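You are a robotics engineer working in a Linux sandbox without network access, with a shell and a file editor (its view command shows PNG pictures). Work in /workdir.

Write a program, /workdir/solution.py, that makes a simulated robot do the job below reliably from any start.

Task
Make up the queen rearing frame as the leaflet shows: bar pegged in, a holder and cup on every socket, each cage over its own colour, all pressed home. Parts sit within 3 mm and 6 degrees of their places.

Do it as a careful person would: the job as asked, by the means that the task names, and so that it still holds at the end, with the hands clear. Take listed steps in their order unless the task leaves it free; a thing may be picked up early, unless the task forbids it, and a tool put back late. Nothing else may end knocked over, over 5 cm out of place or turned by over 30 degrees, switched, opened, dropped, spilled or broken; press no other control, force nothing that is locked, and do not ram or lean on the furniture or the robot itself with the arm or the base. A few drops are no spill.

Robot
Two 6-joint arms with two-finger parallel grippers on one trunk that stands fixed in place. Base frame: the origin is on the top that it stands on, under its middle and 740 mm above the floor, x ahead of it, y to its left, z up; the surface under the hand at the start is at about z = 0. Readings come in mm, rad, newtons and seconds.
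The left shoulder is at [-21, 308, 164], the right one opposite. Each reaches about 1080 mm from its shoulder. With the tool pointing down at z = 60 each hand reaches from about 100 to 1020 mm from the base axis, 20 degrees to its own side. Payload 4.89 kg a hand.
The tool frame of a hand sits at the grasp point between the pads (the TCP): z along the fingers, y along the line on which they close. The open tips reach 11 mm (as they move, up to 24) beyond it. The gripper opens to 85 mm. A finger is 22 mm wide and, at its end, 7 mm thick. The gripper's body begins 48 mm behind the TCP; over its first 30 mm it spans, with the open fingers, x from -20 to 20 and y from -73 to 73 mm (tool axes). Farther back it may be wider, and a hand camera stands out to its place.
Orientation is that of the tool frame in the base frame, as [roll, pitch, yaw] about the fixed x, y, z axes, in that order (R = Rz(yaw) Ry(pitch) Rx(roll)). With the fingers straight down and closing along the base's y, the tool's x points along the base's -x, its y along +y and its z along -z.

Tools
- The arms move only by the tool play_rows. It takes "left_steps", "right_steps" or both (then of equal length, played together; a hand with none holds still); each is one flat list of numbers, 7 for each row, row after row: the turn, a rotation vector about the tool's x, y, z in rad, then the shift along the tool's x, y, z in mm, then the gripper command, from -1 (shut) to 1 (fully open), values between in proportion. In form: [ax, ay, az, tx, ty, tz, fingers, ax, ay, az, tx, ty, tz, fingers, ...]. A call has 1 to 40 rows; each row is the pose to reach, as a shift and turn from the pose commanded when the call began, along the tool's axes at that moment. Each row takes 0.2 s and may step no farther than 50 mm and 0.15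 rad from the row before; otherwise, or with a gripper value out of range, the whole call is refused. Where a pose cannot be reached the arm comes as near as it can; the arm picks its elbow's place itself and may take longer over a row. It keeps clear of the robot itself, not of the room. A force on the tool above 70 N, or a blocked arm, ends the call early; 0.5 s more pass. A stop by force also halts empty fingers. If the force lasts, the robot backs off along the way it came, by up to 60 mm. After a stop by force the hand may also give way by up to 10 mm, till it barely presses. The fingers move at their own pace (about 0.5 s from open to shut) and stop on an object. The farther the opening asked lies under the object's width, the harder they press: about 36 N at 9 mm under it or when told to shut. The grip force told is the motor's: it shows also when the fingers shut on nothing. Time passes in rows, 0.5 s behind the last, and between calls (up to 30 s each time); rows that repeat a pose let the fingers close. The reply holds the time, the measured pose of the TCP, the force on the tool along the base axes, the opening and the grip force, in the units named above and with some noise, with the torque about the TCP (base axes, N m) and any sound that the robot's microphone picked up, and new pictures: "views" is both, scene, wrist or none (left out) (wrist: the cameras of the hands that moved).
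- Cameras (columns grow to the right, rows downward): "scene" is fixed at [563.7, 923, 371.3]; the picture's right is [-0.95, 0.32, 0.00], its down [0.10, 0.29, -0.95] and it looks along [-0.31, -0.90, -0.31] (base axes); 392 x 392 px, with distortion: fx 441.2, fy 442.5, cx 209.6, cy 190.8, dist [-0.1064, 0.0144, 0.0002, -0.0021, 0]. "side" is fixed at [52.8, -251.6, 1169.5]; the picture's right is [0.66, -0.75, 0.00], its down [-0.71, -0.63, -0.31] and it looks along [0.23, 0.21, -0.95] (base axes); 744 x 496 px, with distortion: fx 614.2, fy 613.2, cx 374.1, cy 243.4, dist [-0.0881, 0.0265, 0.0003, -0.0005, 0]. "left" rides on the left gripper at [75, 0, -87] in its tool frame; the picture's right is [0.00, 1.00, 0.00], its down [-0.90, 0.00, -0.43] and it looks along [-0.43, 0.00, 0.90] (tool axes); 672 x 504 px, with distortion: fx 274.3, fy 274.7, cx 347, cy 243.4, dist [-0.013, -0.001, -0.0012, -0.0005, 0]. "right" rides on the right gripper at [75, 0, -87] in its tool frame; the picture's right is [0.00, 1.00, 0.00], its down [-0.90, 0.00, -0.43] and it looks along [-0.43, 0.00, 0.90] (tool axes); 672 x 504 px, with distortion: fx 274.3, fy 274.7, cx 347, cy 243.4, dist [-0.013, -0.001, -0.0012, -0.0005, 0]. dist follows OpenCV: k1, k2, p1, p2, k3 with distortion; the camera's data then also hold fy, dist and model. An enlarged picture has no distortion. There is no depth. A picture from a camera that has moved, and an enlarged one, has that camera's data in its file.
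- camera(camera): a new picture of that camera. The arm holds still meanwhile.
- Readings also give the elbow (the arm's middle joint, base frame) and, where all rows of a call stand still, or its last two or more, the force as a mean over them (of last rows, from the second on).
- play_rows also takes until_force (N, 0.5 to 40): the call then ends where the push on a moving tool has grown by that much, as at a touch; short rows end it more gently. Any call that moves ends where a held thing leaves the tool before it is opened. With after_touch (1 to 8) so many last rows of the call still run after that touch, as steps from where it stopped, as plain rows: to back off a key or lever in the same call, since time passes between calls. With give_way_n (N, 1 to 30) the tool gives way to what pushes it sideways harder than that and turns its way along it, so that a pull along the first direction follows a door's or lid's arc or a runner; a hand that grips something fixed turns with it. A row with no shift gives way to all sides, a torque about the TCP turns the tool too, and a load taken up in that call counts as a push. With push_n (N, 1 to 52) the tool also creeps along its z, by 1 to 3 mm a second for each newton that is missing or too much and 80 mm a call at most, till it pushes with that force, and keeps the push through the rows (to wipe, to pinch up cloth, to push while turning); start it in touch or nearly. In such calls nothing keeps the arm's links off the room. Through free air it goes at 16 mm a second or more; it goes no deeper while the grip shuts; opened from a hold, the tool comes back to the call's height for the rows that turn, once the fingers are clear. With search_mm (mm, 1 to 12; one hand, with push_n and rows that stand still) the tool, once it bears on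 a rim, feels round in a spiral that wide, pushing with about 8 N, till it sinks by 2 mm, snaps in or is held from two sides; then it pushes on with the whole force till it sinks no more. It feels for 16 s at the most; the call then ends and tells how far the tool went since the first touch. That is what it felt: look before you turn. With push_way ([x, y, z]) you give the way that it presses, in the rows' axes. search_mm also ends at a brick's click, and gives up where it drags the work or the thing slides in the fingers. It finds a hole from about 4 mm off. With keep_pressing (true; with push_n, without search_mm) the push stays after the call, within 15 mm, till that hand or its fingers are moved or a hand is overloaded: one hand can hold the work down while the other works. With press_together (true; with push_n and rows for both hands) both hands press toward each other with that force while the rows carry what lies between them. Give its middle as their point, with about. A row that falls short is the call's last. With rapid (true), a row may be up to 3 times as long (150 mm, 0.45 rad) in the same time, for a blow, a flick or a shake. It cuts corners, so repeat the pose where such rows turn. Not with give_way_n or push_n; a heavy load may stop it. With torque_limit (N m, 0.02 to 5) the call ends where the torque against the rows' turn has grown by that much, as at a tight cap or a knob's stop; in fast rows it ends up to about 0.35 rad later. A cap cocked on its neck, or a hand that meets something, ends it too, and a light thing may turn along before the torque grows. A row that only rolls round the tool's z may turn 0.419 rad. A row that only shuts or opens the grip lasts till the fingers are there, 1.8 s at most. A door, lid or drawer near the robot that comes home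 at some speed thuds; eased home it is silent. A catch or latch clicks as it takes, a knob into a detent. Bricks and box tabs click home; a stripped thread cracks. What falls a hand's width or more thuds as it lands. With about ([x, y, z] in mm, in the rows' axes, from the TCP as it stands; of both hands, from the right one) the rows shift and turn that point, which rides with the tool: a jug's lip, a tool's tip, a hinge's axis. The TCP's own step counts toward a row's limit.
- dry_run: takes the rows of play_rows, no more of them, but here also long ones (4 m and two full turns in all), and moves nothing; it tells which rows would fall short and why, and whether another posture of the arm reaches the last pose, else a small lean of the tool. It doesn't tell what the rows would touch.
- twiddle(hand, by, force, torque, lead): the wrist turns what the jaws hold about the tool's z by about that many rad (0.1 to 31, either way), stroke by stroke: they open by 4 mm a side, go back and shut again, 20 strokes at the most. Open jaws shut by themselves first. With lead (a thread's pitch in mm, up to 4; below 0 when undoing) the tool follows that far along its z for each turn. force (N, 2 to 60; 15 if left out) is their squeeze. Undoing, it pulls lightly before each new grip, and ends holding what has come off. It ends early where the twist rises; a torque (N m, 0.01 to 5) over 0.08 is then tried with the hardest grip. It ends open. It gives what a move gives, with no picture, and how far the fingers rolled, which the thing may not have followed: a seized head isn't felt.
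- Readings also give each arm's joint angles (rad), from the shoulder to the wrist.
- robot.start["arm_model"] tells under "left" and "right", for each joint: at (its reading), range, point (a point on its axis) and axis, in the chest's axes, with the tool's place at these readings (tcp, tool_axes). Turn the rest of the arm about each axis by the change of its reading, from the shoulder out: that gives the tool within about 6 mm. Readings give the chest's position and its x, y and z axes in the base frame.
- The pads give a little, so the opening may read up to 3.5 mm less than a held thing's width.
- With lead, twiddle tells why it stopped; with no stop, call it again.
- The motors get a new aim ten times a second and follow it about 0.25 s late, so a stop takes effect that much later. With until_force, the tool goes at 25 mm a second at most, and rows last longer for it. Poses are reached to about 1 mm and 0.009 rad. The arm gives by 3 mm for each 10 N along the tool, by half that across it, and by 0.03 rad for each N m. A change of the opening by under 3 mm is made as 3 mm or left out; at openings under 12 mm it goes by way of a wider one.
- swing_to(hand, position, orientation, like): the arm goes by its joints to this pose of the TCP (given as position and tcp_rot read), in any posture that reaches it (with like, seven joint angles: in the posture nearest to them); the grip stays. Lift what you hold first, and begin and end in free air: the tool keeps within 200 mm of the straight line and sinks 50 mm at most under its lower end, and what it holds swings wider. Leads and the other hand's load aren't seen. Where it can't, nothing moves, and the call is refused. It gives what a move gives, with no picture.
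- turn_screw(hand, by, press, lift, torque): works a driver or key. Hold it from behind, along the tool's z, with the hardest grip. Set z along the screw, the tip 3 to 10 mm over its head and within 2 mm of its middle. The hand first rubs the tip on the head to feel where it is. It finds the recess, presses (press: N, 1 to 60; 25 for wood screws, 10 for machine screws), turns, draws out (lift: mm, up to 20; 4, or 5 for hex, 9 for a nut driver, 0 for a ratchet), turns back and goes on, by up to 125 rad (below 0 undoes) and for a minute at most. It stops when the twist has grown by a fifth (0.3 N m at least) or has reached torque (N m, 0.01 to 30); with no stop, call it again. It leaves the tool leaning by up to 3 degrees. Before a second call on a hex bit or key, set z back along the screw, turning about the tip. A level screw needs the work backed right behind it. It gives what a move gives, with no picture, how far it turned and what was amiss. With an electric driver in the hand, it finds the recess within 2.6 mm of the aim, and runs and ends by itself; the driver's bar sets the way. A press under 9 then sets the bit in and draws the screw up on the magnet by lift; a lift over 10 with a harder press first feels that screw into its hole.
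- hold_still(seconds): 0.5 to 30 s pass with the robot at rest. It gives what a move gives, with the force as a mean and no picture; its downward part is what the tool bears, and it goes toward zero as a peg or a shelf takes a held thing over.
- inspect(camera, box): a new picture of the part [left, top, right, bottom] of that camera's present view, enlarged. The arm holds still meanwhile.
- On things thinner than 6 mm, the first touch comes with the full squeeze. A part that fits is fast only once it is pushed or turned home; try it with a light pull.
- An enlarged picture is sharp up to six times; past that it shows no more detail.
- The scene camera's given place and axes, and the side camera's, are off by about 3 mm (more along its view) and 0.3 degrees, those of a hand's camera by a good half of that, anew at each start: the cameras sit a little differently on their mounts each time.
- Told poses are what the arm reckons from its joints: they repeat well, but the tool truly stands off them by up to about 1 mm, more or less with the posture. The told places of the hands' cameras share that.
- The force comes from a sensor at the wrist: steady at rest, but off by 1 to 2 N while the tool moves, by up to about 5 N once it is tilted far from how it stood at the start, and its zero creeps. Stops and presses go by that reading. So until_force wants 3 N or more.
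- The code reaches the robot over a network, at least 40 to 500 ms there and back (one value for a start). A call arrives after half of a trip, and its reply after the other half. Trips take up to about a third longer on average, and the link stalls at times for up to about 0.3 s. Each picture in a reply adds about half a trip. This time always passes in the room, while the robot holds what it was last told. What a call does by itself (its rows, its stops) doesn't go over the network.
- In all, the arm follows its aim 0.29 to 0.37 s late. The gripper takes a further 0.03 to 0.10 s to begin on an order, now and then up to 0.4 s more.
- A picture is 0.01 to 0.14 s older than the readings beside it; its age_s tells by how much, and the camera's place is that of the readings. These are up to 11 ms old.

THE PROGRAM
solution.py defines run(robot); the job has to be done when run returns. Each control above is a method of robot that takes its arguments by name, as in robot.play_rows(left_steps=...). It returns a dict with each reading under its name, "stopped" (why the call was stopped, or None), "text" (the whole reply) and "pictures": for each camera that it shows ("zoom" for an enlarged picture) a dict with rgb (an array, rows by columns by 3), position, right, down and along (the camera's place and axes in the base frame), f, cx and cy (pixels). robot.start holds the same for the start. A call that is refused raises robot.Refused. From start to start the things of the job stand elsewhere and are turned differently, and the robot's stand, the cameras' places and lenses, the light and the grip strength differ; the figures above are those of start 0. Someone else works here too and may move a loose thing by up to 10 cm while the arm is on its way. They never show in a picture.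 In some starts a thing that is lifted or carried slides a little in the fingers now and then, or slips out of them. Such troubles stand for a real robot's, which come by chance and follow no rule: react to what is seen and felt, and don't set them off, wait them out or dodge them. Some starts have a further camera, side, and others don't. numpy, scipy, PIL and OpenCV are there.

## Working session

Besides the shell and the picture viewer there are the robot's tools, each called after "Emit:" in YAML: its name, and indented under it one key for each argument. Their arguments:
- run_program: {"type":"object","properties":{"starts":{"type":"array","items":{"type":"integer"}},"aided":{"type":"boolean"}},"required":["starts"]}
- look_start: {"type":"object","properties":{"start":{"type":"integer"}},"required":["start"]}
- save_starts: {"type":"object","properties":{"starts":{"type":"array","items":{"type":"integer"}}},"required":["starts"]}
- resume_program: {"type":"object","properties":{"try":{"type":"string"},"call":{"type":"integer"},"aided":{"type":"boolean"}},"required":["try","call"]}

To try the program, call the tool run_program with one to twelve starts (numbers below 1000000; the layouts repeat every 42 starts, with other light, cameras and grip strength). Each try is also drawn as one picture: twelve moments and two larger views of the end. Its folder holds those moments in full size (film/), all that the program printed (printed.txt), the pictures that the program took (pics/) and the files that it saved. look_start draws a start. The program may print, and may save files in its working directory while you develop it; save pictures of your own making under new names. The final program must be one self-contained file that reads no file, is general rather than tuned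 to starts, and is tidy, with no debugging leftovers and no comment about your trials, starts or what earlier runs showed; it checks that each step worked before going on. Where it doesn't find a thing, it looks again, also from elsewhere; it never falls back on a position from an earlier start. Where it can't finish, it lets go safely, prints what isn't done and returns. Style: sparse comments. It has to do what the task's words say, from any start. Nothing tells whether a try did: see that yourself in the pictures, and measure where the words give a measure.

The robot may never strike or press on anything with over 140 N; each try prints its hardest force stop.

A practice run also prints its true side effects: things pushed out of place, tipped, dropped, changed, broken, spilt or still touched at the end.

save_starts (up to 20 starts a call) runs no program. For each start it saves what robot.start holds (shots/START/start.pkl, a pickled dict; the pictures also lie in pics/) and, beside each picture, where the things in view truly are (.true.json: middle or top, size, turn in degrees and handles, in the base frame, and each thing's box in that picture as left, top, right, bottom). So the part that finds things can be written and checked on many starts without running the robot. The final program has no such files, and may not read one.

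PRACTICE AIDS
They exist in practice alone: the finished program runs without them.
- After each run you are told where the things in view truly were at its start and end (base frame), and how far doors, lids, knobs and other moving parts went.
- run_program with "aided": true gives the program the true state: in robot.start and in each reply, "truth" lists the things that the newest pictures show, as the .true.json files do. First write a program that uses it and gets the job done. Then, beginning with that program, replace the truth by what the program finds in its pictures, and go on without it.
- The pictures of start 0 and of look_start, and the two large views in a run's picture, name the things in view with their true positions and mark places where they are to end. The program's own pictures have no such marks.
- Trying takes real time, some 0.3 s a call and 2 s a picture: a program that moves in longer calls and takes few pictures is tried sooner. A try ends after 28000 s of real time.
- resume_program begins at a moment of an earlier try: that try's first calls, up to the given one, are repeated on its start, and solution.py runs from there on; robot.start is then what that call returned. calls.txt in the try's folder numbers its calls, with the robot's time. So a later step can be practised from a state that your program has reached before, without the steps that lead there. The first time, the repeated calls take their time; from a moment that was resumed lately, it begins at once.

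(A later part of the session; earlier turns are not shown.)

```bash
cd /workdir && cat src/10_geometry.py src/20_shapes.py src/30_vision.py
```

```text
"""Makes up the queen rearing frame: bar, pegs, holders, cups and cages, in the leaflet's order.

Lengths are in mm and angles in rad. A pose is a 4 x 4 matrix in the base frame.
"""
import copy
import functools
import heapq
import itertools

import cv2
import numpy as np
from scipy import ndimage, optimize
from scipy.spatial.transform import Rotation

X, Y, Z = np.eye(3)
norm = np.linalg.norm


def vec(*values):
    return np.array(values, float)


def unit(v):
    return v / max(norm(v), 1e-12)


def heading(angle):
    return vec(np.cos(angle), np.sin(angle), 0)


def bearing(v):
    return np.arctan2(v[1], v[0])


def wrap(angle):
    return (angle + np.pi) % (2 * np.pi) - np.pi


def between(a, b):
    return np.arccos(np.clip(unit(a) @ unit(b), -1, 1))


def turn(rotvec):
    return cv2.Rodrigues(np.asarray(rotvec, float))[0]


def rotvec(matrix):
    return Rotation.from_matrix(matrix[:3, :3]).as_rotvec()


def pose(place=(0, 0, 0), axes=np.eye(3)):
    T = np.eye(4)
    T[:3, :3], T[:3, 3] = axes, place
    return T


def inverse(T):
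    return pose(-T[:3, :3].T @ T[:3, 3], T[:3, :3].T)


def carry(T, points):
    return np.asarray(points, float) @ T[:3, :3].T + T[:3, 3]


def shifted(T, by):
    return pose(T[:3, 3] + by, T[:3, :3])


def turned(T, by, about):
    R = turn(by)
    return pose(about + R @ (T[:3, 3] - about), R @ T[:3, :3])


def axes_along(z, y_hint):
    z = unit(z)
    x = np.cross(y_hint, z)
    x = unit(x if norm(x) > 1e-6 else np.cross(np.roll(z, 1) * (1, -1, 2), z))
    return np.column_stack([x, np.cross(z, x), z])


def swing(a, b):
    """The least turn that takes direction a to direction b."""
    return unit(np.cross(a, b)) * between(a, b)


def blend(A, B, share):
    step = rotvec(B[:3, :3] @ A[:3, :3].T)
    return pose(A[:3, 3] + share * (B[:3, 3] - A[:3, 3]), turn(step * share) @ A[:3, :3])


def apart(A, B):
    return norm(A[:3, 3] - B[:3, 3]), norm(rotvec(A[:3, :3].T @ B[:3, :3]))


class Shape:
    """A rigid thing in its own frame: the edges that a camera sees, and the convex pieces that hide them."""

    def __init__(self, pitch):
        self.pitch = pitch
        self.points, self.tangents = np.zeros((0, 3)), np.zeros((0, 3))
        self.cones, self.knees, self.pieces, self.hulls, self.boxes, self.barrels = [], [], [], [], [], []

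    def _add(self, points, tangents):
        self.points = np.vstack([self.points, points])
        self.tangents = np.vstack([self.tangents, np.broadcast_to(tangents, points.shape)])

    def line(self, a, b):
        a, b = vec(*a), vec(*b)
        n = max(2, int(norm(b - a) / self.pitch))
        self._add(a + np.outer((np.arange(n) + 0.7) / (n + 0.4), b - a), unit(b - a))

    def circle(self, centre, radius, u=X, v=Y, pitch=None):
        t = np.linspace(0, 2 * np.pi, max(16, int(7 * radius / (pitch or self.pitch))), endpoint=False)[:, None]
        self._add(vec(*centre) + radius * (np.cos(t) * u + np.sin(t) * v), np.cos(t) * v - np.sin(t) * u)

    def box(self, a, b, edges=False):
        low, high = np.minimum(a, b).astype(float), np.maximum(a, b).astype(float)
        corners = np.array(list(itertools.product(*zip(low, high))))
        self.boxes.append((low, high))
        self.hulls.append(corners)
        self.pieces.append(np.column_stack([np.vstack([np.eye(3), -np.eye(3)]), np.r_[high, -low] - 0.1]))
        if edges:
            for p, q in itertools.combinations(corners, 2):
                if np.count_nonzero(p - q) == 1:
                    self.line(p, q)

    def lathe(self, profile, at=(0, 0), outlined=True):
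        """A convex solid round z, from (z, radius) pairs."""
        t = np.linspace(0, 2 * np.pi, 16, endpoint=False)
        ring, at = np.column_stack([np.cos(t), np.sin(t), 0 * t]), vec(*at, 0)
        planes = [[0, 0, -1, -profile[0][0] - 0.05], [0, 0, 1, profile[-1][0] - 0.05]]
        slopes = [(r1 - r0) / (z1 - z0) for (z0, r0), (z1, r1) in zip(profile, profile[1:])]
        self.knees += [(at + z * Z, r, slopes[i:i + 2]) for i, (z, r) in enumerate(profile[1:-1])]
        for (z0, r0), (z1, r1), slope in zip(profile, profile[1:], slopes):
            planes += list(np.column_stack([ring - slope * Z, ring @ at + 0.975 * r0 - 0.05 - slope * z0]))
            if outlined and z1 - z0 > 2.5:
                self.cones.append((at, z0, r0, z1, r1))
        self.pieces.append(np.array(planes))
        self.barrels.append((max(r for _, r in profile), profile[0][0], profile[-1][0], at[:2]))
        self.hulls.append(np.vstack([at + r * ring + z * Z for z, r in profile]))

    def mount(self, other, at, edges=True):
        """Adds another shape, shifted to a place."""
        at = vec(*at)
        self.pieces += [np.column_stack([p[:, :3], p[:, 3] + p[:, :3] @ at]) for p in other.pieces]
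        self.hulls += [hull + at for hull in other.hulls]
        if edges:
            self._add(other.points + at, other.tangents)
            self.cones += [(c + at * (1, 1, 0), z0 + at[2], r0, z1 + at[2], r1) for c, z0, r0, z1, r1 in other.cones]
            self.knees += [(centre + at, r, slopes) for centre, r, slopes in other.knees]

    def hides(self, points, eye):
        hidden = np.zeros(len(points), bool)
        for planes in self.pieces:
            room = planes[:, 3] - points @ planes[:, :3].T
            rate = (eye - points) @ planes[:, :3].T
            t = room / np.where(np.abs(rate) < 1e-9, 1e-9, rate)
            enter = np.where(rate <= -1e-9, t, 0).max(1).clip(0)
            hidden |= enter < np.where(rate > -1e-9, t, 1).min(1).clip(None, 1)
        return hidden

    def edges(self, eye):
        """The points of the creases and outlines that show from eye, and their tangents."""
        points, tangents = [self.points], [self.tangents]
        for at, z0, r0, z1, r1 in self.cones:
            d = eye - at
            reach = (r0 + (r1 - r0) * (d[2] - z0) / (z1 - z0)) / max(np.hypot(d[0], d[1]), 1e-6)
            if abs(reach) < 0.9:
                n = max(2, int((z1 - z0) / self.pitch))
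                share = ((np.arange(n) + 0.5) / n)[:, None]
                for side in (-1, 1):
                    out = heading(bearing(d) + side * np.arccos(reach))
                    a, b = at + r0 * out + z0 * Z, at + r1 * out + z1 * Z
                    points.append(a + share * (b - a))
                    tangents.append(np.tile(unit(b - a), (n, 1)))
        for centre, r, slopes in self.knees:
            t = np.arange(0, 2 * np.pi, 1 / r)
            ring = np.column_stack([np.cos(t), np.sin(t), 0 * t])
            below, above = (((ring - slope * Z) * (eye - centre - r * ring)).sum(1) > 0 for slope in slopes)
            points.append(centre + r * ring[below != above])
            tangents.append(np.cross(Z, ring[below != above]))
        points, tangents = np.vstack(points), np.vstack(tangents)
        seen = ~self.hides(points, eye)
        return points[seen], tangents[seen]


# The frame's x runs to its narrow slot and the pegs enter from -y. The bar's x runs to its tongue.
# A small part's origin is the end that goes in first, and its z points back from there.
COLOURS = ("blue", "green", "red", "yellow", "white")
SOCKETS = (88.0, 44.0, 0.0, -44.0, -88.0)
POST_IN, POST_OUT, FRAME_END, FRAME_HALF, POST_TOP = 112.0, 132.5, 137.0, 18.5, 82.0
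SLOT_FLOOR, RAIL_TOP, HOLE_X, HOLE_Z = 50.0, 25.8, 122.0, 66.6
SLOTS = (1, 6.5), (-1, 10.5)
SOCKET_TOP = 22.0

# The bench is the table; its origin lies midway between the two mats. The easel bears the leaflet.
TABLE = (-416, -590), (355, 590)
EASEL_PLACE, LEAFLET = 160.0, pose((0, 0, 2), turn(-np.pi / 3 * Y))
MAT_PLACES, MAT_HALF, MAT_TOP = (305, -305), (145, 140), 8.0
GRAZE = 0.7  # fingers may come this much nearer to the table and the mats than to other things


def make_mat(rows, rests=()):
    """A mat with rests for pegs and rows of five rings or studs, each given as (x, radius, top)."""
    s = Shape(5.0)
    s.box((-MAT_HALF[0], -MAT_HALF[1], 0), (*MAT_HALF, MAT_TOP), edges=True)
    s.boxes = [((-MAT_HALF[0], -MAT_HALF[1], 0), (*MAT_HALF, MAT_TOP - GRAZE))] + [((11, y - 8, 0), (17, y + 8, 12.5)) for y in rests]
    for (x, radius, top), y in itertools.product(rows, range(-100, 101, 50)):
        s.circle((x, y, top), radius, pitch=1.5)
        s.barrels.append((radius, 0, top, (x, y)))
    return s


def make_leaflet():
    s = Shape(5.0)
    s.box((0, -212, -8), (308, 212, 0))
    s.line((0, -210, 0), (0, 210, 0))
    for y in (-210, 210):
        s.line((0, y, 0), (290, y, 0))
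    return s


def make_frame():
    s = Shape(2.0)
    s.box((-FRAME_END, -FRAME_HALF, 12), (FRAME_END, FRAME_HALF, RAIL_TOP))
    for end, slot in SLOTS:
        inner, outer, wall = end * POST_IN, end * POST_OUT, end * FRAME_END
        s.box((end * 85, -60, 0), (end * 125, 60, 12))
        s.box((inner, -FRAME_HALF, RAIL_TOP), (outer, FRAME_HALF, SLOT_FLOOR))
        s.box((outer, -FRAME_HALF, RAIL_TOP), (wall, FRAME_HALF, 78))
        s.line((wall, -FRAME_HALF, 78), (wall, FRAME_HALF, 78))
        for side in (1, -1):
            y = side * FRAME_HALF
            s.box((inner, side * slot, SLOT_FLOOR), (outer, y, POST_TOP))
            s.line((inner, y, POST_TOP), (outer, y, POST_TOP))
            s.line((inner, y, RAIL_TOP), (inner, y, POST_TOP))
            s.line((wall, y, 12), (wall, y, 78))
            s.line((outer, y, 78), (wall, y, 78))
            s.line((0, y, RAIL_TOP), (inner, y, RAIL_TOP))
            s.line((0, y, 12), (wall, y, 12))
            s.circle((end * HOLE_X, y, HOLE_Z), 3.6, X, Z)
            for x in (inner, outer):
                s.line((x, side * (slot + 3), POST_TOP), (x, y, POST_TOP))
    return s


def make_slots():
    s = make_frame()
    s.points, s.tangents = np.zeros((0, 3)), np.zeros((0, 3))
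    for (end, slot), side in itertools.product(SLOTS, (1, -1)):
        inner, outer = end * POST_IN, end * POST_OUT
        s.line((inner, side * (slot + 3), POST_TOP), (outer, side * (slot + 3), POST_TOP))
        s.line((inner, side * slot, SLOT_FLOOR), (inner, side * slot, 74))
        s.line((inner, side * (slot + 3), POST_TOP), (inner, side * slot, 74))
    return s


def make_bar():
    s = Shape(1.6)
    s.box((-132, -10, 0), (109, 10, 12))
    s.box((109, -6, 0), (132, 6, 12))
    for z in (0, 12):
        s.line((-132, -10, z), (-132, 10, z))
        s.line((132, -6, z), (132, 6, z))
        for side in (1, -1):
            s.line((109, 6 * side, z), (132, 6 * side, z))
            s.line((109, 6 * side, z), (109, 10 * side, z))
            s.line((-132, 10 * side, z), (-106, 10 * side, z))
    for side in (1, -1):
        s.line((-105, 10 * side, 0), (109, 10 * side, 0))
    for x in SOCKETS:
        s.box((x - 12, -10, 12), (x + 12, 10, 15))
        s.lathe([(15, 8.1), (SOCKET_TOP, 8.1)], (x, 0), outlined=False)
        s.circle((x, 0, SOCKET_TOP), 8.1)
        s.circle((x, 0, SOCKET_TOP), 6.2)
        for side in (1, -1):
            s.line((x + 17 * side, -10, 12), (x + 17 * side, 10, 12))
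            s.line((x + 12 * side, -10, 15), (x + 12 * side, 10, 15))
            s.line((x - 12, 10 * side, 15), (x + 12, 10 * side, 15))
            s.line((x + 12 * side, 10, 12), (x + 22 * side, 10, 12))
            s.line((x + 12 * side, -10, 12), (x + 22 * side, -10, 12))
            for y in (-10, 10):
                s.line((x + 17 * side, y, 0), (x + 17 * side, y, 12))
    return s


def make_peg():
    s = Shape(1.0)
    s.box((-7, -7, 41), (7, 7, 59), edges=True)
    s.lathe([(0, 1.5), (5, 3), (41, 3)])
    s.circle((0, 0, 0), 1.5)
    return s


def make_holder():
    s = Shape(0.8)
    s.lathe([(0, 4.0), (1.5, 5.0), (6.8, 5.0)])
    s.lathe([(6.8, 8.0), (19.8, 8.0), (21, 7.15)])
    for z, r in ((0, 4.0), (6.8, 8.0), (21, 7.15), (21, 5.15)):
        s.circle((0, 0, z), r)
    return s


def make_cup():
    s = Shape(0.7)
    s.lathe([(0, 3.0), (1.4, 4.0), (7, 4.0)])
    s.lathe([(7, 5.8), (17.1, 5.8)])
    for z, r in ((0, 3.0), (7, 5.8), (17.1, 5.8), (17.1, 4.5)):
        s.circle((0, 0, z), r)
    return s


def make_cage():
    s = Shape(1.2)
    s.lathe([(0, 11.75), (11.1, 11.75)])
    s.lathe([(11.1, 11.5), (59.9, 11.5)])
    s.lathe([(59.9, 11.75), (66.5, 11.75), (68, 10.7)])
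    for z, r in ((0, 11.75), (0, 9.8), (68, 10.7)):
        s.circle((0, 0, z), r)
    for z in (11.1, 59.9):
        s.circle((0, 0, z), 11.75, pitch=0.6)
    return s


MATS = make_mat([(-90, 12.5, 14)], (-40, 40)), make_mat([(-60, 12, 14), (50, 7.2, 18)])
BOARD = make_leaflet()
FRAME, SLOT_EDGES, BAR = make_frame(), make_slots(), make_bar()
SHAPES = {"frame": FRAME, "bar": BAR, "peg": make_peg(), "holder": make_holder(), "cup": make_cup(), "cage": make_cage()}


class View:
    """One picture with its camera. tool is the hand's pose then, and mount corrects the camera's place on it."""

    def __init__(self, picture, tool=np.eye(4), mount=np.eye(4), blinds=(), robot=()):
        self.f, self.centre = picture["f"], vec(picture["cx"], picture["cy"])
        self.rgb, self.tool, self.blinds, self.robot = picture["rgb"], tool, list(blinds), robot
        if "dist" in picture:
            ideal = np.array([[self.f, 0, self.centre[0]], [0, self.f, self.centre[1]], [0, 0, 1]])
            lens = ideal.copy()
            lens[1, 1] = picture.get("fy", self.f)
            self.rgb = cv2.undistort(self.rgb, lens, np.array(picture["dist"], float), None, ideal)
        self.told = pose(picture["position"], axes_along(picture["along"], picture["down"]))
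        self.size = vec(self.rgb.shape[1], self.rgb.shape[0])
        self.remount(mount)

    def tones(self):
        return cv2.GaussianBlur((60000 * np.linspace(0, 1, 256) ** 0.6).astype("u2")[self.rgb], (0, 0), 0.9)

    def remount(self, mount):
        self.camera = self.tool @ mount @ inverse(self.tool) @ self.told
        self.eye, self.axes = self.camera[:3, 3], self.camera[:3, :3]

    def behind(self, shape, T):
        """The same picture, with one more thing in it that hides others."""
        view = copy.copy(self)
        view.tones, view.blinds = self.tones, self.blinds + [(shape, T)]
        return view

    def project(self, points):
        local = (points - self.eye) @ self.axes
        depth = np.maximum(local[..., 2], 1.0)
        return self.centre + self.f * local[..., :2] / depth[..., None], depth

    def on_level(self, pixel, z):
        ray = self.axes @ vec(*(np.asarray(pixel) - self.centre) / self.f, 1)
        return self.eye + ray * (z - self.eye[2]) / ray[2]

    def shows(self, points, margin=3):
        pixels, depth = self.project(points)
        seen = (depth > 20) & (pixels > margin).all(1) & (pixels < self.size - 1 - margin).all(1)
        for shape, T in self.blinds:
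            back = inverse(T)
            seen[seen] = ~shape.hides(carry(back, points[seen]), carry(back, self.eye))
        return seen

    def edges(self, shape, T):
        points, tangents = shape.edges(carry(inverse(T), self.eye))
        points, tangents = carry(T, points), tangents @ T[:3, :3].T
        seen = self.shows(points)
        points, tangents = points[seen], tangents[seen]
        pixels, depth = self.project(points)
        along = self.project(points + 0.1 * tangents)[0] - pixels
        length = norm(along, axis=1)
        keep = length * depth > 0.025 * self.f
        along = along[keep] / length[keep, None]
        return points[keep], pixels[keep], along[:, ::-1] * (1, -1), depth[keep]

    def nearest_edges(self, pixels, normals, reach):
        """For each pixel, the way along its normal to the likeliest edge, and that edge's strength (0 to 1)."""
        steps = np.arange(-np.ceil(2 * reach) - 2, np.ceil(2 * reach) + 3)
        grid = pixels[:, None] + steps[:, None] * normals[:, None]
        profile = 0
        for aside in (-2, 0, 2):
            at = (grid + aside * normals[:, None, ::-1] * (1, -1)).astype("f4")
            profile = profile + cv2.remap(self.tones, at, None, cv2.INTER_LINEAR, borderMode=cv2.BORDER_REPLICATE) / 60000
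        slope = norm(profile[:, 2:] - profile[:, :-2], axis=2) / 3
        left, middle, right = slope[:, :-2], slope[:, 1:-1], slope[:, 2:]
        offsets = steps[2:-2] + 0.5 * (left - right) / np.minimum(left - 2 * middle + right, -1e-6)
        strength = np.where((middle >= left) & (middle > right), middle ** 2 / (middle ** 2 + 0.05 ** 2), 0)
        best = np.arange(len(pixels)), (strength * np.exp(-0.5 * (steps[2:-2] / reach) ** 2)).argmax(1)
        return np.where(strength[best] > 0, offsets[best], 0), strength[best]


def edge_terms(shape, T, view, reach):
    """Edge points, how a shift of each moves it across its edge (px per mm), the offsets (px) and their weights."""
    points, pixels, normals, depth = view.edges(shape, T)
    if not len(points):
        return points, points, np.zeros(0), np.zeros(0)
    offsets, strength = view.nearest_edges(pixels, normals, reach)
    inward = -((pixels - view.centre) * normals).sum(1)
    gains = np.column_stack([view.f * normals, inward]) @ view.axes.T / depth[:, None]
    return points, gains, offsets, strength / (1 + (offsets / (0.6 * reach)) ** 2) ** 2


def fit_edges(shape, T, views, slack, start=2.0, prior=None, pivot=None):
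    """Moves pose T until the shape's edges lie on those of the pictures.

    slack holds the moves to allow, one per row: a shift and a turn about pivot, each as large as is likely.
    start is how far off the edges may be at first (mm). Gives the pose and the share of edges that were found.
    """
    prior = T if prior is None else prior
    pivot = shape.points.mean(0) if pivot is None else pivot
    to_moves = np.linalg.pinv(slack.T)
    for reach in np.r_[np.geomspace(start, min(start, 0.2), 7), 0.15, 0.15]:
        centre = carry(T, pivot)
        gone = to_moves @ np.r_[centre - carry(prior, pivot), rotvec(T[:3, :3] @ prior[:3, :3].T)]
        H, g = np.eye(len(slack)), -gone
        for view in views:
            scale = view.f / norm(centre - view.eye)
            points, gains, offsets, weights = edge_terms(shape, T, view, max(1.5, reach * scale))
            J = np.hstack([gains, np.cross(points - centre, gains)]) @ slack.T
            weights = weights / max(2.0, 0.7 * reach * scale) ** 2
            H, g = H + J.T @ (weights[:, None] * J), g + J.T @ (weights * offsets)
        move = np.linalg.solve(H, g) @ slack
        T = shifted(turned(T, move[3:], centre), move[:3])
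    return T, edge_share(shape, T, views)


def edge_share(shape, T, views):
    found = []
    for view in views:
        _, pixels, normals, depth = view.edges(shape, T)
        if len(pixels):
            offsets, strength = view.nearest_edges(pixels, normals, 2.0)
            found.append(strength * np.exp(-0.5 * (offsets / np.maximum(1.2, 0.17 * view.f / depth)) ** 2))
    return np.concatenate(found).mean() if sum(map(len, found)) > 25 else 0.0


def slack_of(shifts, turns):
    return np.array([np.r_[v, 0, 0, 0] for v in shifts] + [np.r_[0, 0, 0, v] for v in turns])


def calibrate(shape, T, views, mount):
    """Finds a hand camera's true place on its hand, from pictures of a thing that stands level on the table."""
    stiffness = 1 / np.r_[20, 20, 0.3, 0.002, 0.002, 0.1, 1.5, 1.5, 2.5, [0.003] * 3] ** 2
    for reach in np.r_[np.geomspace(5, 0.3, 12), 0.3]:
        for view in views:
            view.remount(mount)
        gone = np.r_[0, 0, T[2, 3], swing(Z, T[:3, 2]), mount[:3, 3], rotvec(mount)]
        H, g = np.diag(stiffness), -stiffness * gone
        for view in views:
            scale = view.f / norm(T[:3, 3] - view.eye)
            points, gains, offsets, weights = edge_terms(shape, T, view, max(1.5, reach * scale))
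            R, hand = view.tool[:3, :3], view.tool[:3, 3]
            J = np.hstack([gains, np.cross(points - T[:3, 3], gains), -gains @ R, -np.cross(points - hand, gains) @ R])
            weights = weights * 30 / max(weights.sum(), 30) / max(2.0, 0.4 * reach * scale) ** 2
            H, g = H + J.T @ (weights[:, None] * J), g + J.T @ (weights * offsets)
        move = np.linalg.solve(H, g)
        T = shifted(turned(T, move[3:6], T[:3, 3]), move[:3])
        mount = pose(move[6:9], turn(move[9:])) @ mount
    return (T, mount), edge_share(shape, T, views)
```

```bash
cd /workdir && cat src/45_scene.py src/55_plan.py
```

```text
LENGTH = {"peg": 59.0, "holder": 21.0, "cup": 17.0, "cage": 68.0}
RADIUS = {"peg": 7.0, "holder": 8.0, "cup": 6.0, "cage": 11.8}
# What a patch of each colour may be, and the least area that it has then.
TINTS = {"blue": (["cage"], 350), "green": (["cage"], 350), "red": (["cage"], 350), "yellow": (["cage"], 350),
         "orange": (["cup", "peg"], 35), "white": (["holder", "cage"], 70)}
# Each part on a socket: the height of its lower end over the bar's underside, and how far it goes in.
STACK = ("holder", 15.2, 6.8), ("cup", 29.2, 7.0), ("cage", 15.0, 31.3)
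FLIP = pose(axes=turn(np.pi * Z))
SURE = 0.3  # the share of a thing's edges that must be found
ARM_FOOT = (78, 0, 29), (102, 29, 190)  # its flange, and the zone that the robot keeps its hands out of
TRUNK = [drum(np.eye(4), 55, 0, 90), block(np.eye(4), (-130, -45, 30), (93, 45, 107)),
         block(pose((0, 0, 60), turn(-0.25 * Y)), (-50, -45, 0), (50, 45, 900))]


class Seat:
    """A part's place on the frame. The part comes in from the way out, and meets its mate at depth from home."""

    def __init__(self, kind, name, T, out, depth, colour=None, needs=None):
        self.kind, self.name, self.T, self.out, self.depth = kind, name, T, out, depth
        self.colour, self.needs, self.part, self.tries, self.doubtful = colour, needs, None, 0, False


def make_seats():
    """All places, in the leaflet's order."""
    bar = Seat("bar", "the bar", pose((0, 0, SLOT_FLOOR)), Z, POST_TOP - SLOT_FLOOR)
    pegs = [Seat("peg", f"the peg at the {name} end", pose((x, 41 - FRAME_HALF, HOLE_Z), axes_along(-Y, X)), -Y, 41, needs=bar)
            for name, x in (("white", -HOLE_X), ("blue", HOLE_X))]
    seats, under = [bar] + pegs, [bar] * len(SOCKETS)
    for kind, z, depth in STACK:
        under = [Seat(kind, f"the {kind} on {colour}", pose((x, 0, SLOT_FLOOR + z)), Z, depth, colour if kind == "cage" else None, below)
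                 for colour, x, below in zip(COLOURS, SOCKETS, under)]
        seats += under
    return seats


class Part:
    """A loose or a fitted part. seat is None until it has been put in its place."""

    def __init__(self, kind, T, colour=None):
        self.kind, self.T, self.colour, self.shape = kind, T, colour, SHAPES[kind]
        self.seat, self.troubles = None, 0

    def __str__(self):
        return f"{self.colour} cage" if self.colour else self.kind

    @property
    def middle(self):
        return carry(self.T, (0, 0, LENGTH.get(self.kind, 22) / 2))

    def solids(self):
        return solids_of(self.shape, self.T)

    def balls(self):
        if self.kind == "bar":
            return rod((-122, 0, 9), (122, 0, 9), 14, 15)
        return rod((0, 0, RADIUS[self.kind] / 2), (0, 0, LENGTH[self.kind] - RADIUS[self.kind] / 2), RADIUS[self.kind], 6)


class Patch:
    """A patch of colour on the table that has not been made out yet."""

    def __init__(self, tint, points):
        self.tint, self.points, self.middle = tint, points, points.mean(0)

    def is_like(self, other):
        return self.tint == other.tint and norm(self.middle - other.middle) < 8

    def solids(self):
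        cells = np.unique(np.rint(self.points[:, :2] / 10), axis=0) * 10
        return [drum(np.eye(4), 8, 0, 26 if self.tint in ("orange", "white") else 33, at) for at in cells]


def solids_of(shape, T):
    return [block(T, *box) for box in shape.boxes] + [drum(T, *barrel) for barrel in shape.barrels]


def ball_hull(ball):
    return ball[:3] + ball[3] * 1.1 * np.array([unit(vec(*p)) for p in itertools.product((-1, 0, 1), repeat=3) if any(p)])


class Scene:
    """What is known to stand where."""

    def __init__(self):
        self.bench = self.easel = self.frame = None
        self.mats, self.parts, self.patches, self.feet, self.seats = {}, [], [], [], make_seats()

    def move_frame(self, T):
        self.frame = T
        for seat in self.seats:
            if seat.part:
                seat.part.T = T @ seat.T

    def assembly(self, *kinds, without=None):
        """The frame with what stands on it as one shape, which has the edges of these kinds only."""
        shape = Shape(1.0)
        shape.mount(FRAME, (0, 0, 0), "frame" in kinds)
        for seat in self.seats:
            if seat.part and seat.kind != "peg" and seat is not without:
                shape.mount(seat.part.shape, seat.T[:3, 3], seat.kind in kinds)
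        return shape

    def fill(self, seat, part):
        seat.part, part.seat, part.T = part, seat, self.frame @ seat.T

    def forget(self, part):
        self.parts.remove(part)
        if part.seat:
            part.seat.part = None

    def loose(self):
        return [part for part in self.parts if part.seat is None]

    def obstacles(self, without=()):
        solids = TRUNK + [block(np.eye(4), (-2000, -2000, -200), (2000, 2000, -GRAZE))]
        solids += [drum(np.eye(4), *size, foot) for foot in self.feet for size in ARM_FOOT]
        if self.bench is None:
            return Obstacles(solids + [block(np.eye(4), (0, -800, 0), (900, 800, 90)), block(np.eye(4), (540, -400, 0), (900, 400, 240))])
        solids += [solid for thing in [*self.mats.items(), *self.fixed()] for solid in solids_of(*thing)]
        solids += [block(self.easel, (5, -212, 0), (170, 212, 4)), block(self.easel, (140, -212, 0), (170, 212, 240))]
        solids += [solid for seat in self.seats if seat.doubtful and not seat.part for solid in solids_of(SHAPES[seat.kind], self.frame @ seat.T)]
        return Obstacles(solids + [s for thing in self.parts + self.patches if thing not in without for s in thing.solids()])

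    def level(self, point):
        """The height of the table or the mat at a point."""
        return MAT_TOP * any((np.abs(carry(inverse(T), point)[:2]) < MAT_HALF).all() for T in self.mats.values())

    def fixed(self):
        return [(BOARD, self.easel @ LEAFLET)] + ([] if self.frame is None else [(FRAME, self.frame)])

    def ground(self, view):
        """The pixels that show the table and what is on it, and not the robot, the leaflet or the room."""
        hulls = [h for blind in view.blinds for h in hulls_of(*blind)]
        hulls += [ball_hull(b) for b in view.robot if norm(b[:3] - view.eye) > b[3] + 25]
        if self.bench is None:
            return ~outline(view, hulls, 4)
        top = [(x, y, 0) for x, y in itertools.product(*zip(*TABLE))]
        wedge = [(x, y, z) for x, z in ((-3, 0), (152, 270), (175, 0)) for y in (-213, 213)]
        return outline(view, [carry(self.bench, top)]) & ~outline(view, hulls + [carry(self.easel, wedge)], 3)

    def layers(self, chart, view, z, known=()):
        """The colour layers of a picture, and the mask of its pixels that show neither the robot nor known things."""
        ground = self.ground(view)
        seen = chart.warp(view, ground.astype("f4"), z) > 0.98
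        if seen.sum() < 100:
            return None, ground
        on_mat = chart.footprint([hull for mat in self.mats.items() for hull in hulls_of(*mat)])
        level = np.where(on_mat, np.float32(0.74), np.float32(1))
        layers = tints(chart.warp(view, view.rgb, z), seen, level, chart.cell)
        return layers, ground & ~outline(view, [hull for thing in known for hull in hulls_of(*thing)], 3)

    def find_bench(self, views):
        """Finds the leaflet and the mats, and from them the table."""
        chart, layers = Chart((-100, -800), (850, 800), 4.0), []
        for view in views:
            shade = np.log(view.rgb.mean(2, dtype="f4") + 8)
            contrast = shade - cv2.GaussianBlur(shade, (0, 0), 20 * view.f / view.eye[2])
            layers.append(chart.warp(view, contrast.clip(-0.15, 0.15), MAT_TOP))
        layer = blended(layers, [chart.weight(view, self.ground(view), MAT_TOP) for view in views])
        rim = [mark for sign, side, step in itertools.product((1, -1), (1, -1), range(-120, 121, 20)) for mark in (
            (0, sign, side * (MAT_HALF[0] + 7 * sign), step), (0, sign, step, side * (MAT_HALF[1] + 7 * sign)))]
        marks = [(0, -sign, EASEL_PLACE - 8 * sign, y) for y in range(-200, 201, 20) for sign in (1, -1)]
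        marks += [(0, sign, x, y + place) for _, sign, x, y in rim for place in MAT_PLACES]
        bench = chart.match([layer], marks, np.arange(-0.3, 0.31, 0.02))[0]
        board, slack = bench @ pose(EASEL_PLACE * X) @ LEAFLET, slack_of([10 * X, 10 * Y], [0.02 * Z])
        for way in (X, Y, Y):
            board, share = best_of(fit_edges(BOARD, shifted(board, by * way), views, slack, 4.0) for by in range(-35, 36, 7))
        self.easel = board @ inverse(LEAFLET)
        benches = [self.easel @ pose(-EASEL_PLACE * X)]
        for mat, place in zip(MATS, MAT_PLACES):
            usual = benches[0] @ pose(place * Y)
            near = np.hypot(*chart.offsets(usual[:3, 3])) < 290
            guesses = [usual] + chart.match([layer * near], rim, np.arange(-0.5, 0.51, 0.02), 4)
            share = min(share, self.fit_mat(mat, guesses, views))
            benches.append(shifted(self.mats.get(mat, usual), -place * Y))
        if share > SURE:
            self.bench = pose(np.median([T[:3, 3] for T in benches], 0), turn(np.median([bearing(T[:3, 0]) for T in benches]) * Z))

    def fit_mat(self, mat, guesses, views):
        views, slack = [view for view in views if view.shows(guesses[0][None, :3, 3], 20)[0]], slack_of([10 * X, 10 * Y], [0.03 * Z])
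        T, share = best_of(fit_edges(mat, guess, views, slack, 6.0) for guess in guesses)
        for size in (6, 3):
            moves = [pose(size * way) for way in (X, -X, Y, -Y)] + [pose(axes=turn(size / 200 * way)) for way in (Z, -Z)]
            T, share = best_of([(T, share)] + [fit_edges(mat, T @ move, views, slack, size / 2) for move in moves])
        log("   mat", T[:3, 3], round(bearing(T[:3, 0]) * 57.3, 2), share)
        if share > SURE:
            self.mats[mat] = T
        return share


class Overview:
    """The table seen from above, pieced together from several pictures."""

    CELL = 1.5

    def __init__(self, scene, views):
        self.scene, self.views, self.z = scene, views, 14.0
        self.corners = carry(scene.bench, [(*corner, 0) for corner in TABLE])[:, :2]

    def mosaic(self, cell, known=()):
        chart, sums, total = Chart(*self.corners, cell), {}, 1e-3
        for view in self.views:
            layers, mask = self.scene.layers(chart, view, self.z, known)
            if layers:
                weight = chart.weight(view, mask, self.z)
                sums, total = {name: sums.get(name, 0) + layer * weight for name, layer in layers.items()}, total + weight
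        return chart, {name: layer / total for name, layer in sums.items()}

    def coarse(self):
        return self.mosaic(2.5)

    def showing(self, T, count=6):
        """The pictures that show this place best."""
        views = [view for view in self.views if view.shows(T[None, :3, 3], 20).all()]
        return sorted(views, key=lambda view: norm(view.eye - T[:3, 3]) ** 3 / view.f)[:count]

    def find_frame(self):
        chart, layers = self.coarse
        marks = [("bright", -3.0, x, y) for x in (-115, -95, 95, 115) for y in (-52, -38, 38, 52)]
        for x in range(-130, 131, 20):
            marks += [("cream", 1.0, x, -13), ("cream", 1.0, x, 13), ("cream", -0.7, x, -36), ("cream", -0.7, x, 36)]
        guess = chart.match(layers, marks, np.arange(0, np.pi, 0.04))[0]
        views, slack = self.showing(guess), slack_of([10 * X, 10 * Y], [0.05 * Z])
        starts = [guess @ pose(by) for by in (0 * X, 6 * X, -6 * X, 5 * Y, -5 * Y)]
        T, share = best_of(fit_edges(FRAME, T, views, slack, 5.0) for T in starts)
        before = self.scene.frame
        return T @ FLIP if before is not None and T[:3, 0] @ before[:3, 0] < 0 else T, share

    def find_bar(self):
        chart, layers = self.coarse
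        marks = [("cream", 1.0, x, 0) for x in (-125, -114, -66, -22, 22, 66, 118)] + [("orange", 0.5, x, 0) for x in SOCKETS]
        marks += [(colour, 2.0, x + step, 0) for colour, x in zip(COLOURS[:4], SOCKETS) for step in (-14, 14)]
        marks += [("cream", -1.0, x, y) for x in (-66, -22, 22, 66) for y in (-17, 17)]
        marks += [(colour, -2.0, x, 0) for colour, x in zip(COLOURS[:4], SOCKETS)]
        guess = chart.match(layers, marks, np.arange(0, 2 * np.pi, 0.04))[0]
        views, slack = self.showing(guess), slack_of(8 * np.eye(3), 0.1 * np.eye(3))
        starts = [guess @ pose((x, 0, z)) for x in (-4, 0, 4) for z in (0, MAT_TOP)]
        return best_of(fit_edges(BAR, T, views, slack, 4.0) for T in starts)

    def patches(self):
        """The patches of colour that no known thing accounts for."""
        known = [(part.shape, part.T) for part in self.scene.parts] + [(FRAME, self.scene.frame)]
        chart, layers = self.mosaic(self.CELL, known)
        found, taken = [], np.zeros(chart.shape, bool)
        for tint, (_, least) in TINTS.items():
            labels, _ = ndimage.label(ndimage.binary_closing((layers[tint] > 0.4) & ~taken, iterations=2))
            for i, box in enumerate(ndimage.find_objects(labels)):
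                cells = np.argwhere(labels[box] == i + 1) + (box[0].start, box[1].start)
                if len(cells) * chart.cell ** 2 > least:
                    found.append(Patch(tint, np.array([chart.place(cell, self.z) for cell in cells])))
                    taken |= ndimage.binary_dilation(labels == i + 1)
        return found
# Where the pads may take each kind: the stretch along its axis, the best point and length of contact, and its width.
GRIPS = {"bar": (-70, 70, 0, 20, 20.0), "peg": (41, 59, 52, 12, 14.0), "holder": (6.8, 19.8, 14, 9, 16.0),
         "cup": (7, 17, 12.5, 7, 11.6), "cage": (0, 66, 48, 18, 23.5)}
PITCHES = np.radians([0, 15, 30, 38, 45, 52, 60, 75, 90, 105, 120, 135, 150, 165, 180])
ALL_ROUND = np.linspace(-np.pi, np.pi, 24, endpoint=False)
LEEWAY = 3.5  # how far each finger opens to let go


class Grasp:
    """A tool pose at a part, the part's pose in the tool, its width there and how far the fingers open beforehand."""

    def __init__(self, T, part_pose, width, opening, cost, short, cramped):
        self.T, self.hold, self.width, self.opening = T, inverse(T) @ part_pose, width, opening
        self.cost, self.short, self.up = cost, short, -T[:3, 2] if cramped else upward(T)


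def upward(T):
    """The steepest way up that keeps a part between the fingers."""
    return unit(Z - T[:3, 1] * T[2, 1])


def spins(kind):
    return {"bar": [0], "peg": ALL_ROUND[::6]}.get(kind, ALL_ROUND)


def grip_axes(part, for_moving):
    """Poses whose z is a line that the pads can take, with the fingers closing along y: (pose, grip, cost)."""
    T, grip = part.T, GRIPS[part.kind]
    if part.kind == "bar":
        return [(T @ pose((0, 0, 6), axes_along(X, -Y)), grip, 0)]
    if part.kind == "peg":
        grips = [(grip, 0)] + [((8, 38, 30, 14, 6.0), 3)] * for_moving
        return [(T @ pose(axes=turn(spin * Z)), grip, cost) for spin in spins("peg") for grip, cost in grips]
    A = pose(T[:3, 3], axes_along(T[:3, 2], np.cross(T[:3, 2], Z)))
    if abs(T[2, 2]) > 0.8:
        return [(A @ pose(axes=turn(spin * Z)), grip, 0) for spin in ALL_ROUND]
    ways = [(A @ pose(axes=turn(roll * Z)), grip, 6 * abs(roll)) for roll in (0, -0.17, 0.17, -0.35, 0.35)]
    if for_moving:
        reach = RADIUS[part.kind] * 0.45
        ways.append((A @ pose((0, 0, LENGTH[part.kind] / 2), axes_along(-Y, Z)), (-reach, reach, 0, 2 * reach, LENGTH[part.kind]), 1.5))
    return ways


@functools.lru_cache(None)
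def tip_places(grip, pitch):
    """Places of the fingertips at which the pads hold the line well, and the cost of each."""
    low, high, best, enough, _ = grip
    ahead, across = vec(-np.sin(pitch), 0, -np.cos(pitch)), vec(np.cos(pitch), 0, -np.sin(pitch))
    along = np.arange(max(low - 8, best - 50), min(high + 12, best + 50), max(1.5, (high - low) / 16))
    tips = np.array([(x, 0, z) for x in np.arange(-10, 9, 1.0) for z in along])
    line = np.arange(low + 0.25, high, 0.5)
    offsets = line[:, None] * Z - tips[:, None]
    depth, aside = -offsets @ ahead, np.abs(offsets @ across)
    held = (depth > 0.7) & (depth < 28) & (aside < 10.3)
    count = held.sum(1).clip(1)
    contact, middle, aside = count / 2, (held * line).sum(1) / count, (held * aside).sum(1) / count
    cost = 10 * (1 - contact / enough).clip(0) + 3 * np.abs(middle - best) / (high - low) * (1 + 3 * (low < -50)) + 0.05 * aside
    cost += 0.5 * (5 - (held * depth).max(1)).clip(0) + 0.05 * ((held * depth).max(1) - 14).clip(0)
    keep = contact >= 0.55 * enough
    return tips[keep], cost[keep]


def tightness(room):
    return np.where(room < 0.7, np.inf, 2.5 * (2.2 - room).clip(0))


def finger_sweep(width, opening):
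    return np.vstack([finger_balls(opening), finger_balls(width)[finger_balls(width)[:, 2] > tip_reach(width) - 8]])


class Planner:
    """Finds ways to take a part and to bring it to its seat, or else to a free place on the table."""

    def __init__(self, scene, part, allowance=0.0):
        self.scene, self.part, self.obstacles = scene, part, scene.obstacles(without=[part])
        self.assembly, self.picks, self.allowance = scene.assembly(), {}, allowance

    def finger_cost(self, T, width, opening, shifts=np.zeros((1, 3))):
        balls = placed(T, finger_sweep(width, opening))
        tips = balls[finger_sweep(width, opening)[:, 2] > tip_reach(width) - 8][::3]
        cost = tightness(self.obstacles.rooms(tips, shifts, 2.5) + self.allowance)
        free = np.isfinite(cost)
        if free.any():
            cost[free] = tightness(self.obstacles.rooms(balls, shifts[free], 2.5) + self.allowance)
        return cost

    def seat_cost(self, seat, hold, width, shifts):
        """What the fingers' room at the seat costs for each shift of the hold, and how far short of home they must stop."""
        home, out = self.scene.frame @ seat.T, self.scene.frame[:3, :3] @ seat.out
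        costs, shorts = [], []
        for spin, short in itertools.product(ALL_ROUND[::6] if seat.kind != "bar" else [0], (0, 2.0) if seat.kind in ("holder", "cup") else [0]):
            P = shifted(home @ pose(axes=turn(spin * Z)), short * out)
            if (P @ hold)[2, 2] < -0.3:
                costs.append(self.finger_cost(P @ hold, width, width + 2 * LEEWAY, shifts @ P[:3, :3].T) + short)
                shorts.append(short)
        return (np.min(costs, 0), np.take(shorts, np.argmin(costs, 0))) if costs else (np.full(len(shifts), np.inf),) * 2

    def grasps(self, seat=None):
        """The grasps for which the fingers have room, best first. With a seat, they must have room there too."""
        found, at_seat = [], {}
        cramped = min(norm(self.part.middle[:2] - foot) for foot in self.scene.feet) < 165
        for (A, grip, extra), pitch in itertools.product(grip_axes(self.part, seat is None), PITCHES):
            width = grip[-1]
            T = A @ pose(axes=axes_along((-np.sin(pitch), 0, -np.cos(pitch)) * np.ones(3), Y)) @ pose(-tip_reach(width) * Z)
            tips, costs = tip_places(grip, pitch)
            tilt, shifts, shorts = between(T[:3, 2], -Z), tips @ A[:3, :3].T, np.zeros(len(tips))
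            if tilt > 1.1 or not len(tips):
                continue
            spun = A if between(A[:3, 2], self.part.T[:3, 2]) < 0.1 else self.part.T
            if seat:
                if pitch not in at_seat:
                    at_seat[pitch] = self.seat_cost(seat, inverse(spun) @ T, width, shifts @ spun[:3, :3])
                costs, shorts = costs + at_seat[pitch][0], at_seat[pitch][1]
            usable = np.flatnonzero(np.isfinite(costs))
            for margin, toll in ((4.5, 0), (3.0, 0.8), (1.8, 2.5)) if len(usable) else ():
                total = costs[usable] + self.finger_cost(T, width, width + 2 * margin, shifts[usable])
                i = usable[total.argmin()]
                if np.isfinite(total.min()):
                    cost = total.min() + toll + extra + 1.2 * tilt ** 2
                    found += [Grasp(shifted(T, shifts[i]) @ side, spun, width, width + 2 * margin, cost, shorts[i], cramped)
                              for side in (np.eye(4), FLIP)]
                    if total.min() < costs.min() + 0.8:
                        break
        return sorted(found, key=lambda grasp: grasp.cost)

    def arm_cost(self, hand, poses):
        """What it costs a hand to reach these poses, one after the other."""
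        qs = [hand.posture(T) for T in poses]
        if any(q is None for q in qs) or np.ptp(qs, axis=0).max() > 1.5:
            return np.inf
        room = min(hand.arm_room(q, T, self.obstacles) for q, T in zip(qs, poses))
        return np.inf if room < 2 else 0.25 * max(12 - room, 0) + 0.5 * max(abs(qs[0][5]) - 2.4, 0) + 2 * max(abs(qs[0][4] - np.pi / 2) - 0.7, 0)

    def pick_cost(self, hand, grasp):
        if (hand, grasp) not in self.picks:
            cost = self.arm_cost(hand, [grasp.T, shifted(grasp.T, 75 * grasp.up)])
            self.picks[hand, grasp] = cost + norm(grasp.T[:2, 3] - hand.foot) / 600
        return self.picks[hand, grasp]

    def placing(self, hand, hold, width, goal, out=Z, depth=0.0, floor=-np.inf):
        """The best tool pose that brings the held part to a goal, spun about its axis as need be, and its cost.

        Where the fingers would touch the floor first, the part is let go a little higher.
        """
        best, back, fingers = (np.inf, None), inverse(self.scene.frame), finger_sweep(width, width + 2 * LEEWAY)
        tools = [goal @ pose(axes=turn(spin * Z)) @ inverse(hold) for spin in spins(self.part.kind)]
        for T in sorted(tools, key=lambda T: T[2, 2]):
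            drop = max(floor + 1.5 - (placed(T, fingers) @ (0, 0, 1, -1)).min(), 0)
            cost, T = 1.2 * between(T[:3, 2], -Z) ** 2 + 0.5 * drop, shifted(T, drop * Z)
            q = hand.posture(T) if T[2, 2] < -0.3 and drop < 9 and cost < best[0] else None
            if q is None:
                continue
            entry = shifted(T, (depth + 5) * out)
            cost += 0.1 * norm(q - hand.home) + self.finger_cost(T, width, width + 2 * LEEWAY, np.outer((0, depth / 2, depth), out)).max()
            cost += 2 * self.assembly.hides(carry(back, [goal[:3, 3] + (depth + 1) * out]), carry(back @ entry, hand.camera[:3, 3]))[0]
            if cost < best[0]:
                best = min(best, (cost + self.arm_cost(hand, [T, entry, shifted(entry, 45 * Z)]), T), key=lambda option: option[0])
        return best

    def seating(self, hand, hold, grasp, seat):
        out = self.scene.frame[:3, :3] @ seat.out
        return self.placing(hand, hold, grasp.width, shifted(self.scene.frame @ seat.T, grasp.short * out), out, seat.depth - grasp.short)

    def pressing(self, hand, top):
        """A tool pose with the shut fingertips on this point."""
        tools = [pose(top + tip_reach(0) * Z, turn(yaw * Z) @ DOWN) for yaw in ALL_ROUND]
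        tools = sorted((T for T in tools if hand.posture(T) is not None), key=lambda T: norm(hand.posture(T) - hand.q))
        for T in tools:
            if self.obstacles.room(placed(T, finger_balls(0))) > 2 and self.arm_cost(hand, [T, shifted(T, 40 * Z)]) < 1:
                return T
        return None

    def cheapest(self, hands, grasps, delivery):
        """The least cost of picking and delivering, with the hand and the grasp for that."""
        least, best, known = np.inf, (None, None), {}
        for grasp, hand in itertools.product(grasps, hands):
            if grasp.cost + 1.2 > least:
                break
            cost, key = grasp.cost + self.pick_cost(hand, grasp), (hand, *np.round(grasp.hold[:3, 2:], 1).flat)
            if cost < least:
                if key not in known:
                    known[key] = delivery(hand, grasp)[0]
                if cost + known[key] < least:
                    least, best = cost + known[key], (hand, grasp)
        return least, *best

    def direct(self, hands, seat):
        """The cost, hand and grasp of bringing the part straight to its seat."""
        return self.cheapest(hands, self.grasps(seat), lambda hand, grasp: self.seating(hand, grasp.hold, grasp, seat))

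    def free_spots(self):
        """A few level places with room round them, best first."""
        scene, found = self.scene, []
        spots = [carry(scene.bench, (x, y, 0)) for x in range(-180, 121, 20) for y in range(-460, 461, 20)]
        spots = [p * (1, 1, 0) + scene.level(p) * Z for p in spots if all(scene.level(p + 35 * d) == scene.level(p) for d in (X, -X, Y, -Y))]
        spots.sort(key=lambda p: 0.3 * norm(p - self.part.middle) + abs(min(norm(p[:2] - foot) for foot in scene.feet) - 440) + 2 * max(250 - p[0], 0))
        for radius, p in itertools.product((110, 60), spots):
            if all(norm(p - other) > 90 for other in found) and self.obstacles.room(np.array([[*p + (radius + 1) * Z, radius]])) > 0.9:
                found.append(p)
        return found[:4]

    def resting_goals(self, spot):
        """Poses to leave the part in at a spot: upright if it is a cup, on its side, or else just as it is."""
        kind, now = self.part.kind, self.part.T[:3, :3]
        homeward = bearing(min((foot - spot[:2] for foot in self.scene.feet), key=norm))
        turns = np.array([0, 1, -1, 4, 3, -3, 2, -2]) * np.pi / 4
        axes = [np.eye(3)] * (kind == "cup") + [axes_along(heading(homeward + by), heading(homeward + by + np.pi / 2)) for by in turns]
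        axes += [turn(by * Z) @ now for by in turns[:3]]
        return [shifted(laid(kind, R), spot) for R in axes]

    def staging(self, hands, seat):
        """The cost, hand and grasp of moving the part to where it is easier to take, and the tool's pose there."""
        grasps, before, best = self.grasps(), self.part.T, (np.inf, None, None, None)
        for spot in self.free_spots() if grasps and self.part.kind != "bar" else ():
            for goal in self.resting_goals(spot):
                laying = lambda hand, grasp: self.placing(hand, grasp.hold, grasp.width, goal, floor=spot[2])
                cost, hand, grasp = self.cheapest(hands, grasps, laying)
                if cost + 3 < best[0]:
                    self.part.T = goal
                    onward = min(Planner(self.scene, self.part).direct(hands, seat)[0], 30)
                    self.part.T = before
                    best = min(best, (cost + onward, hand, grasp, laying(hand, grasp)[1]), key=lambda plan: plan[0])
                    if onward < 7:
                        return best
        return best
```

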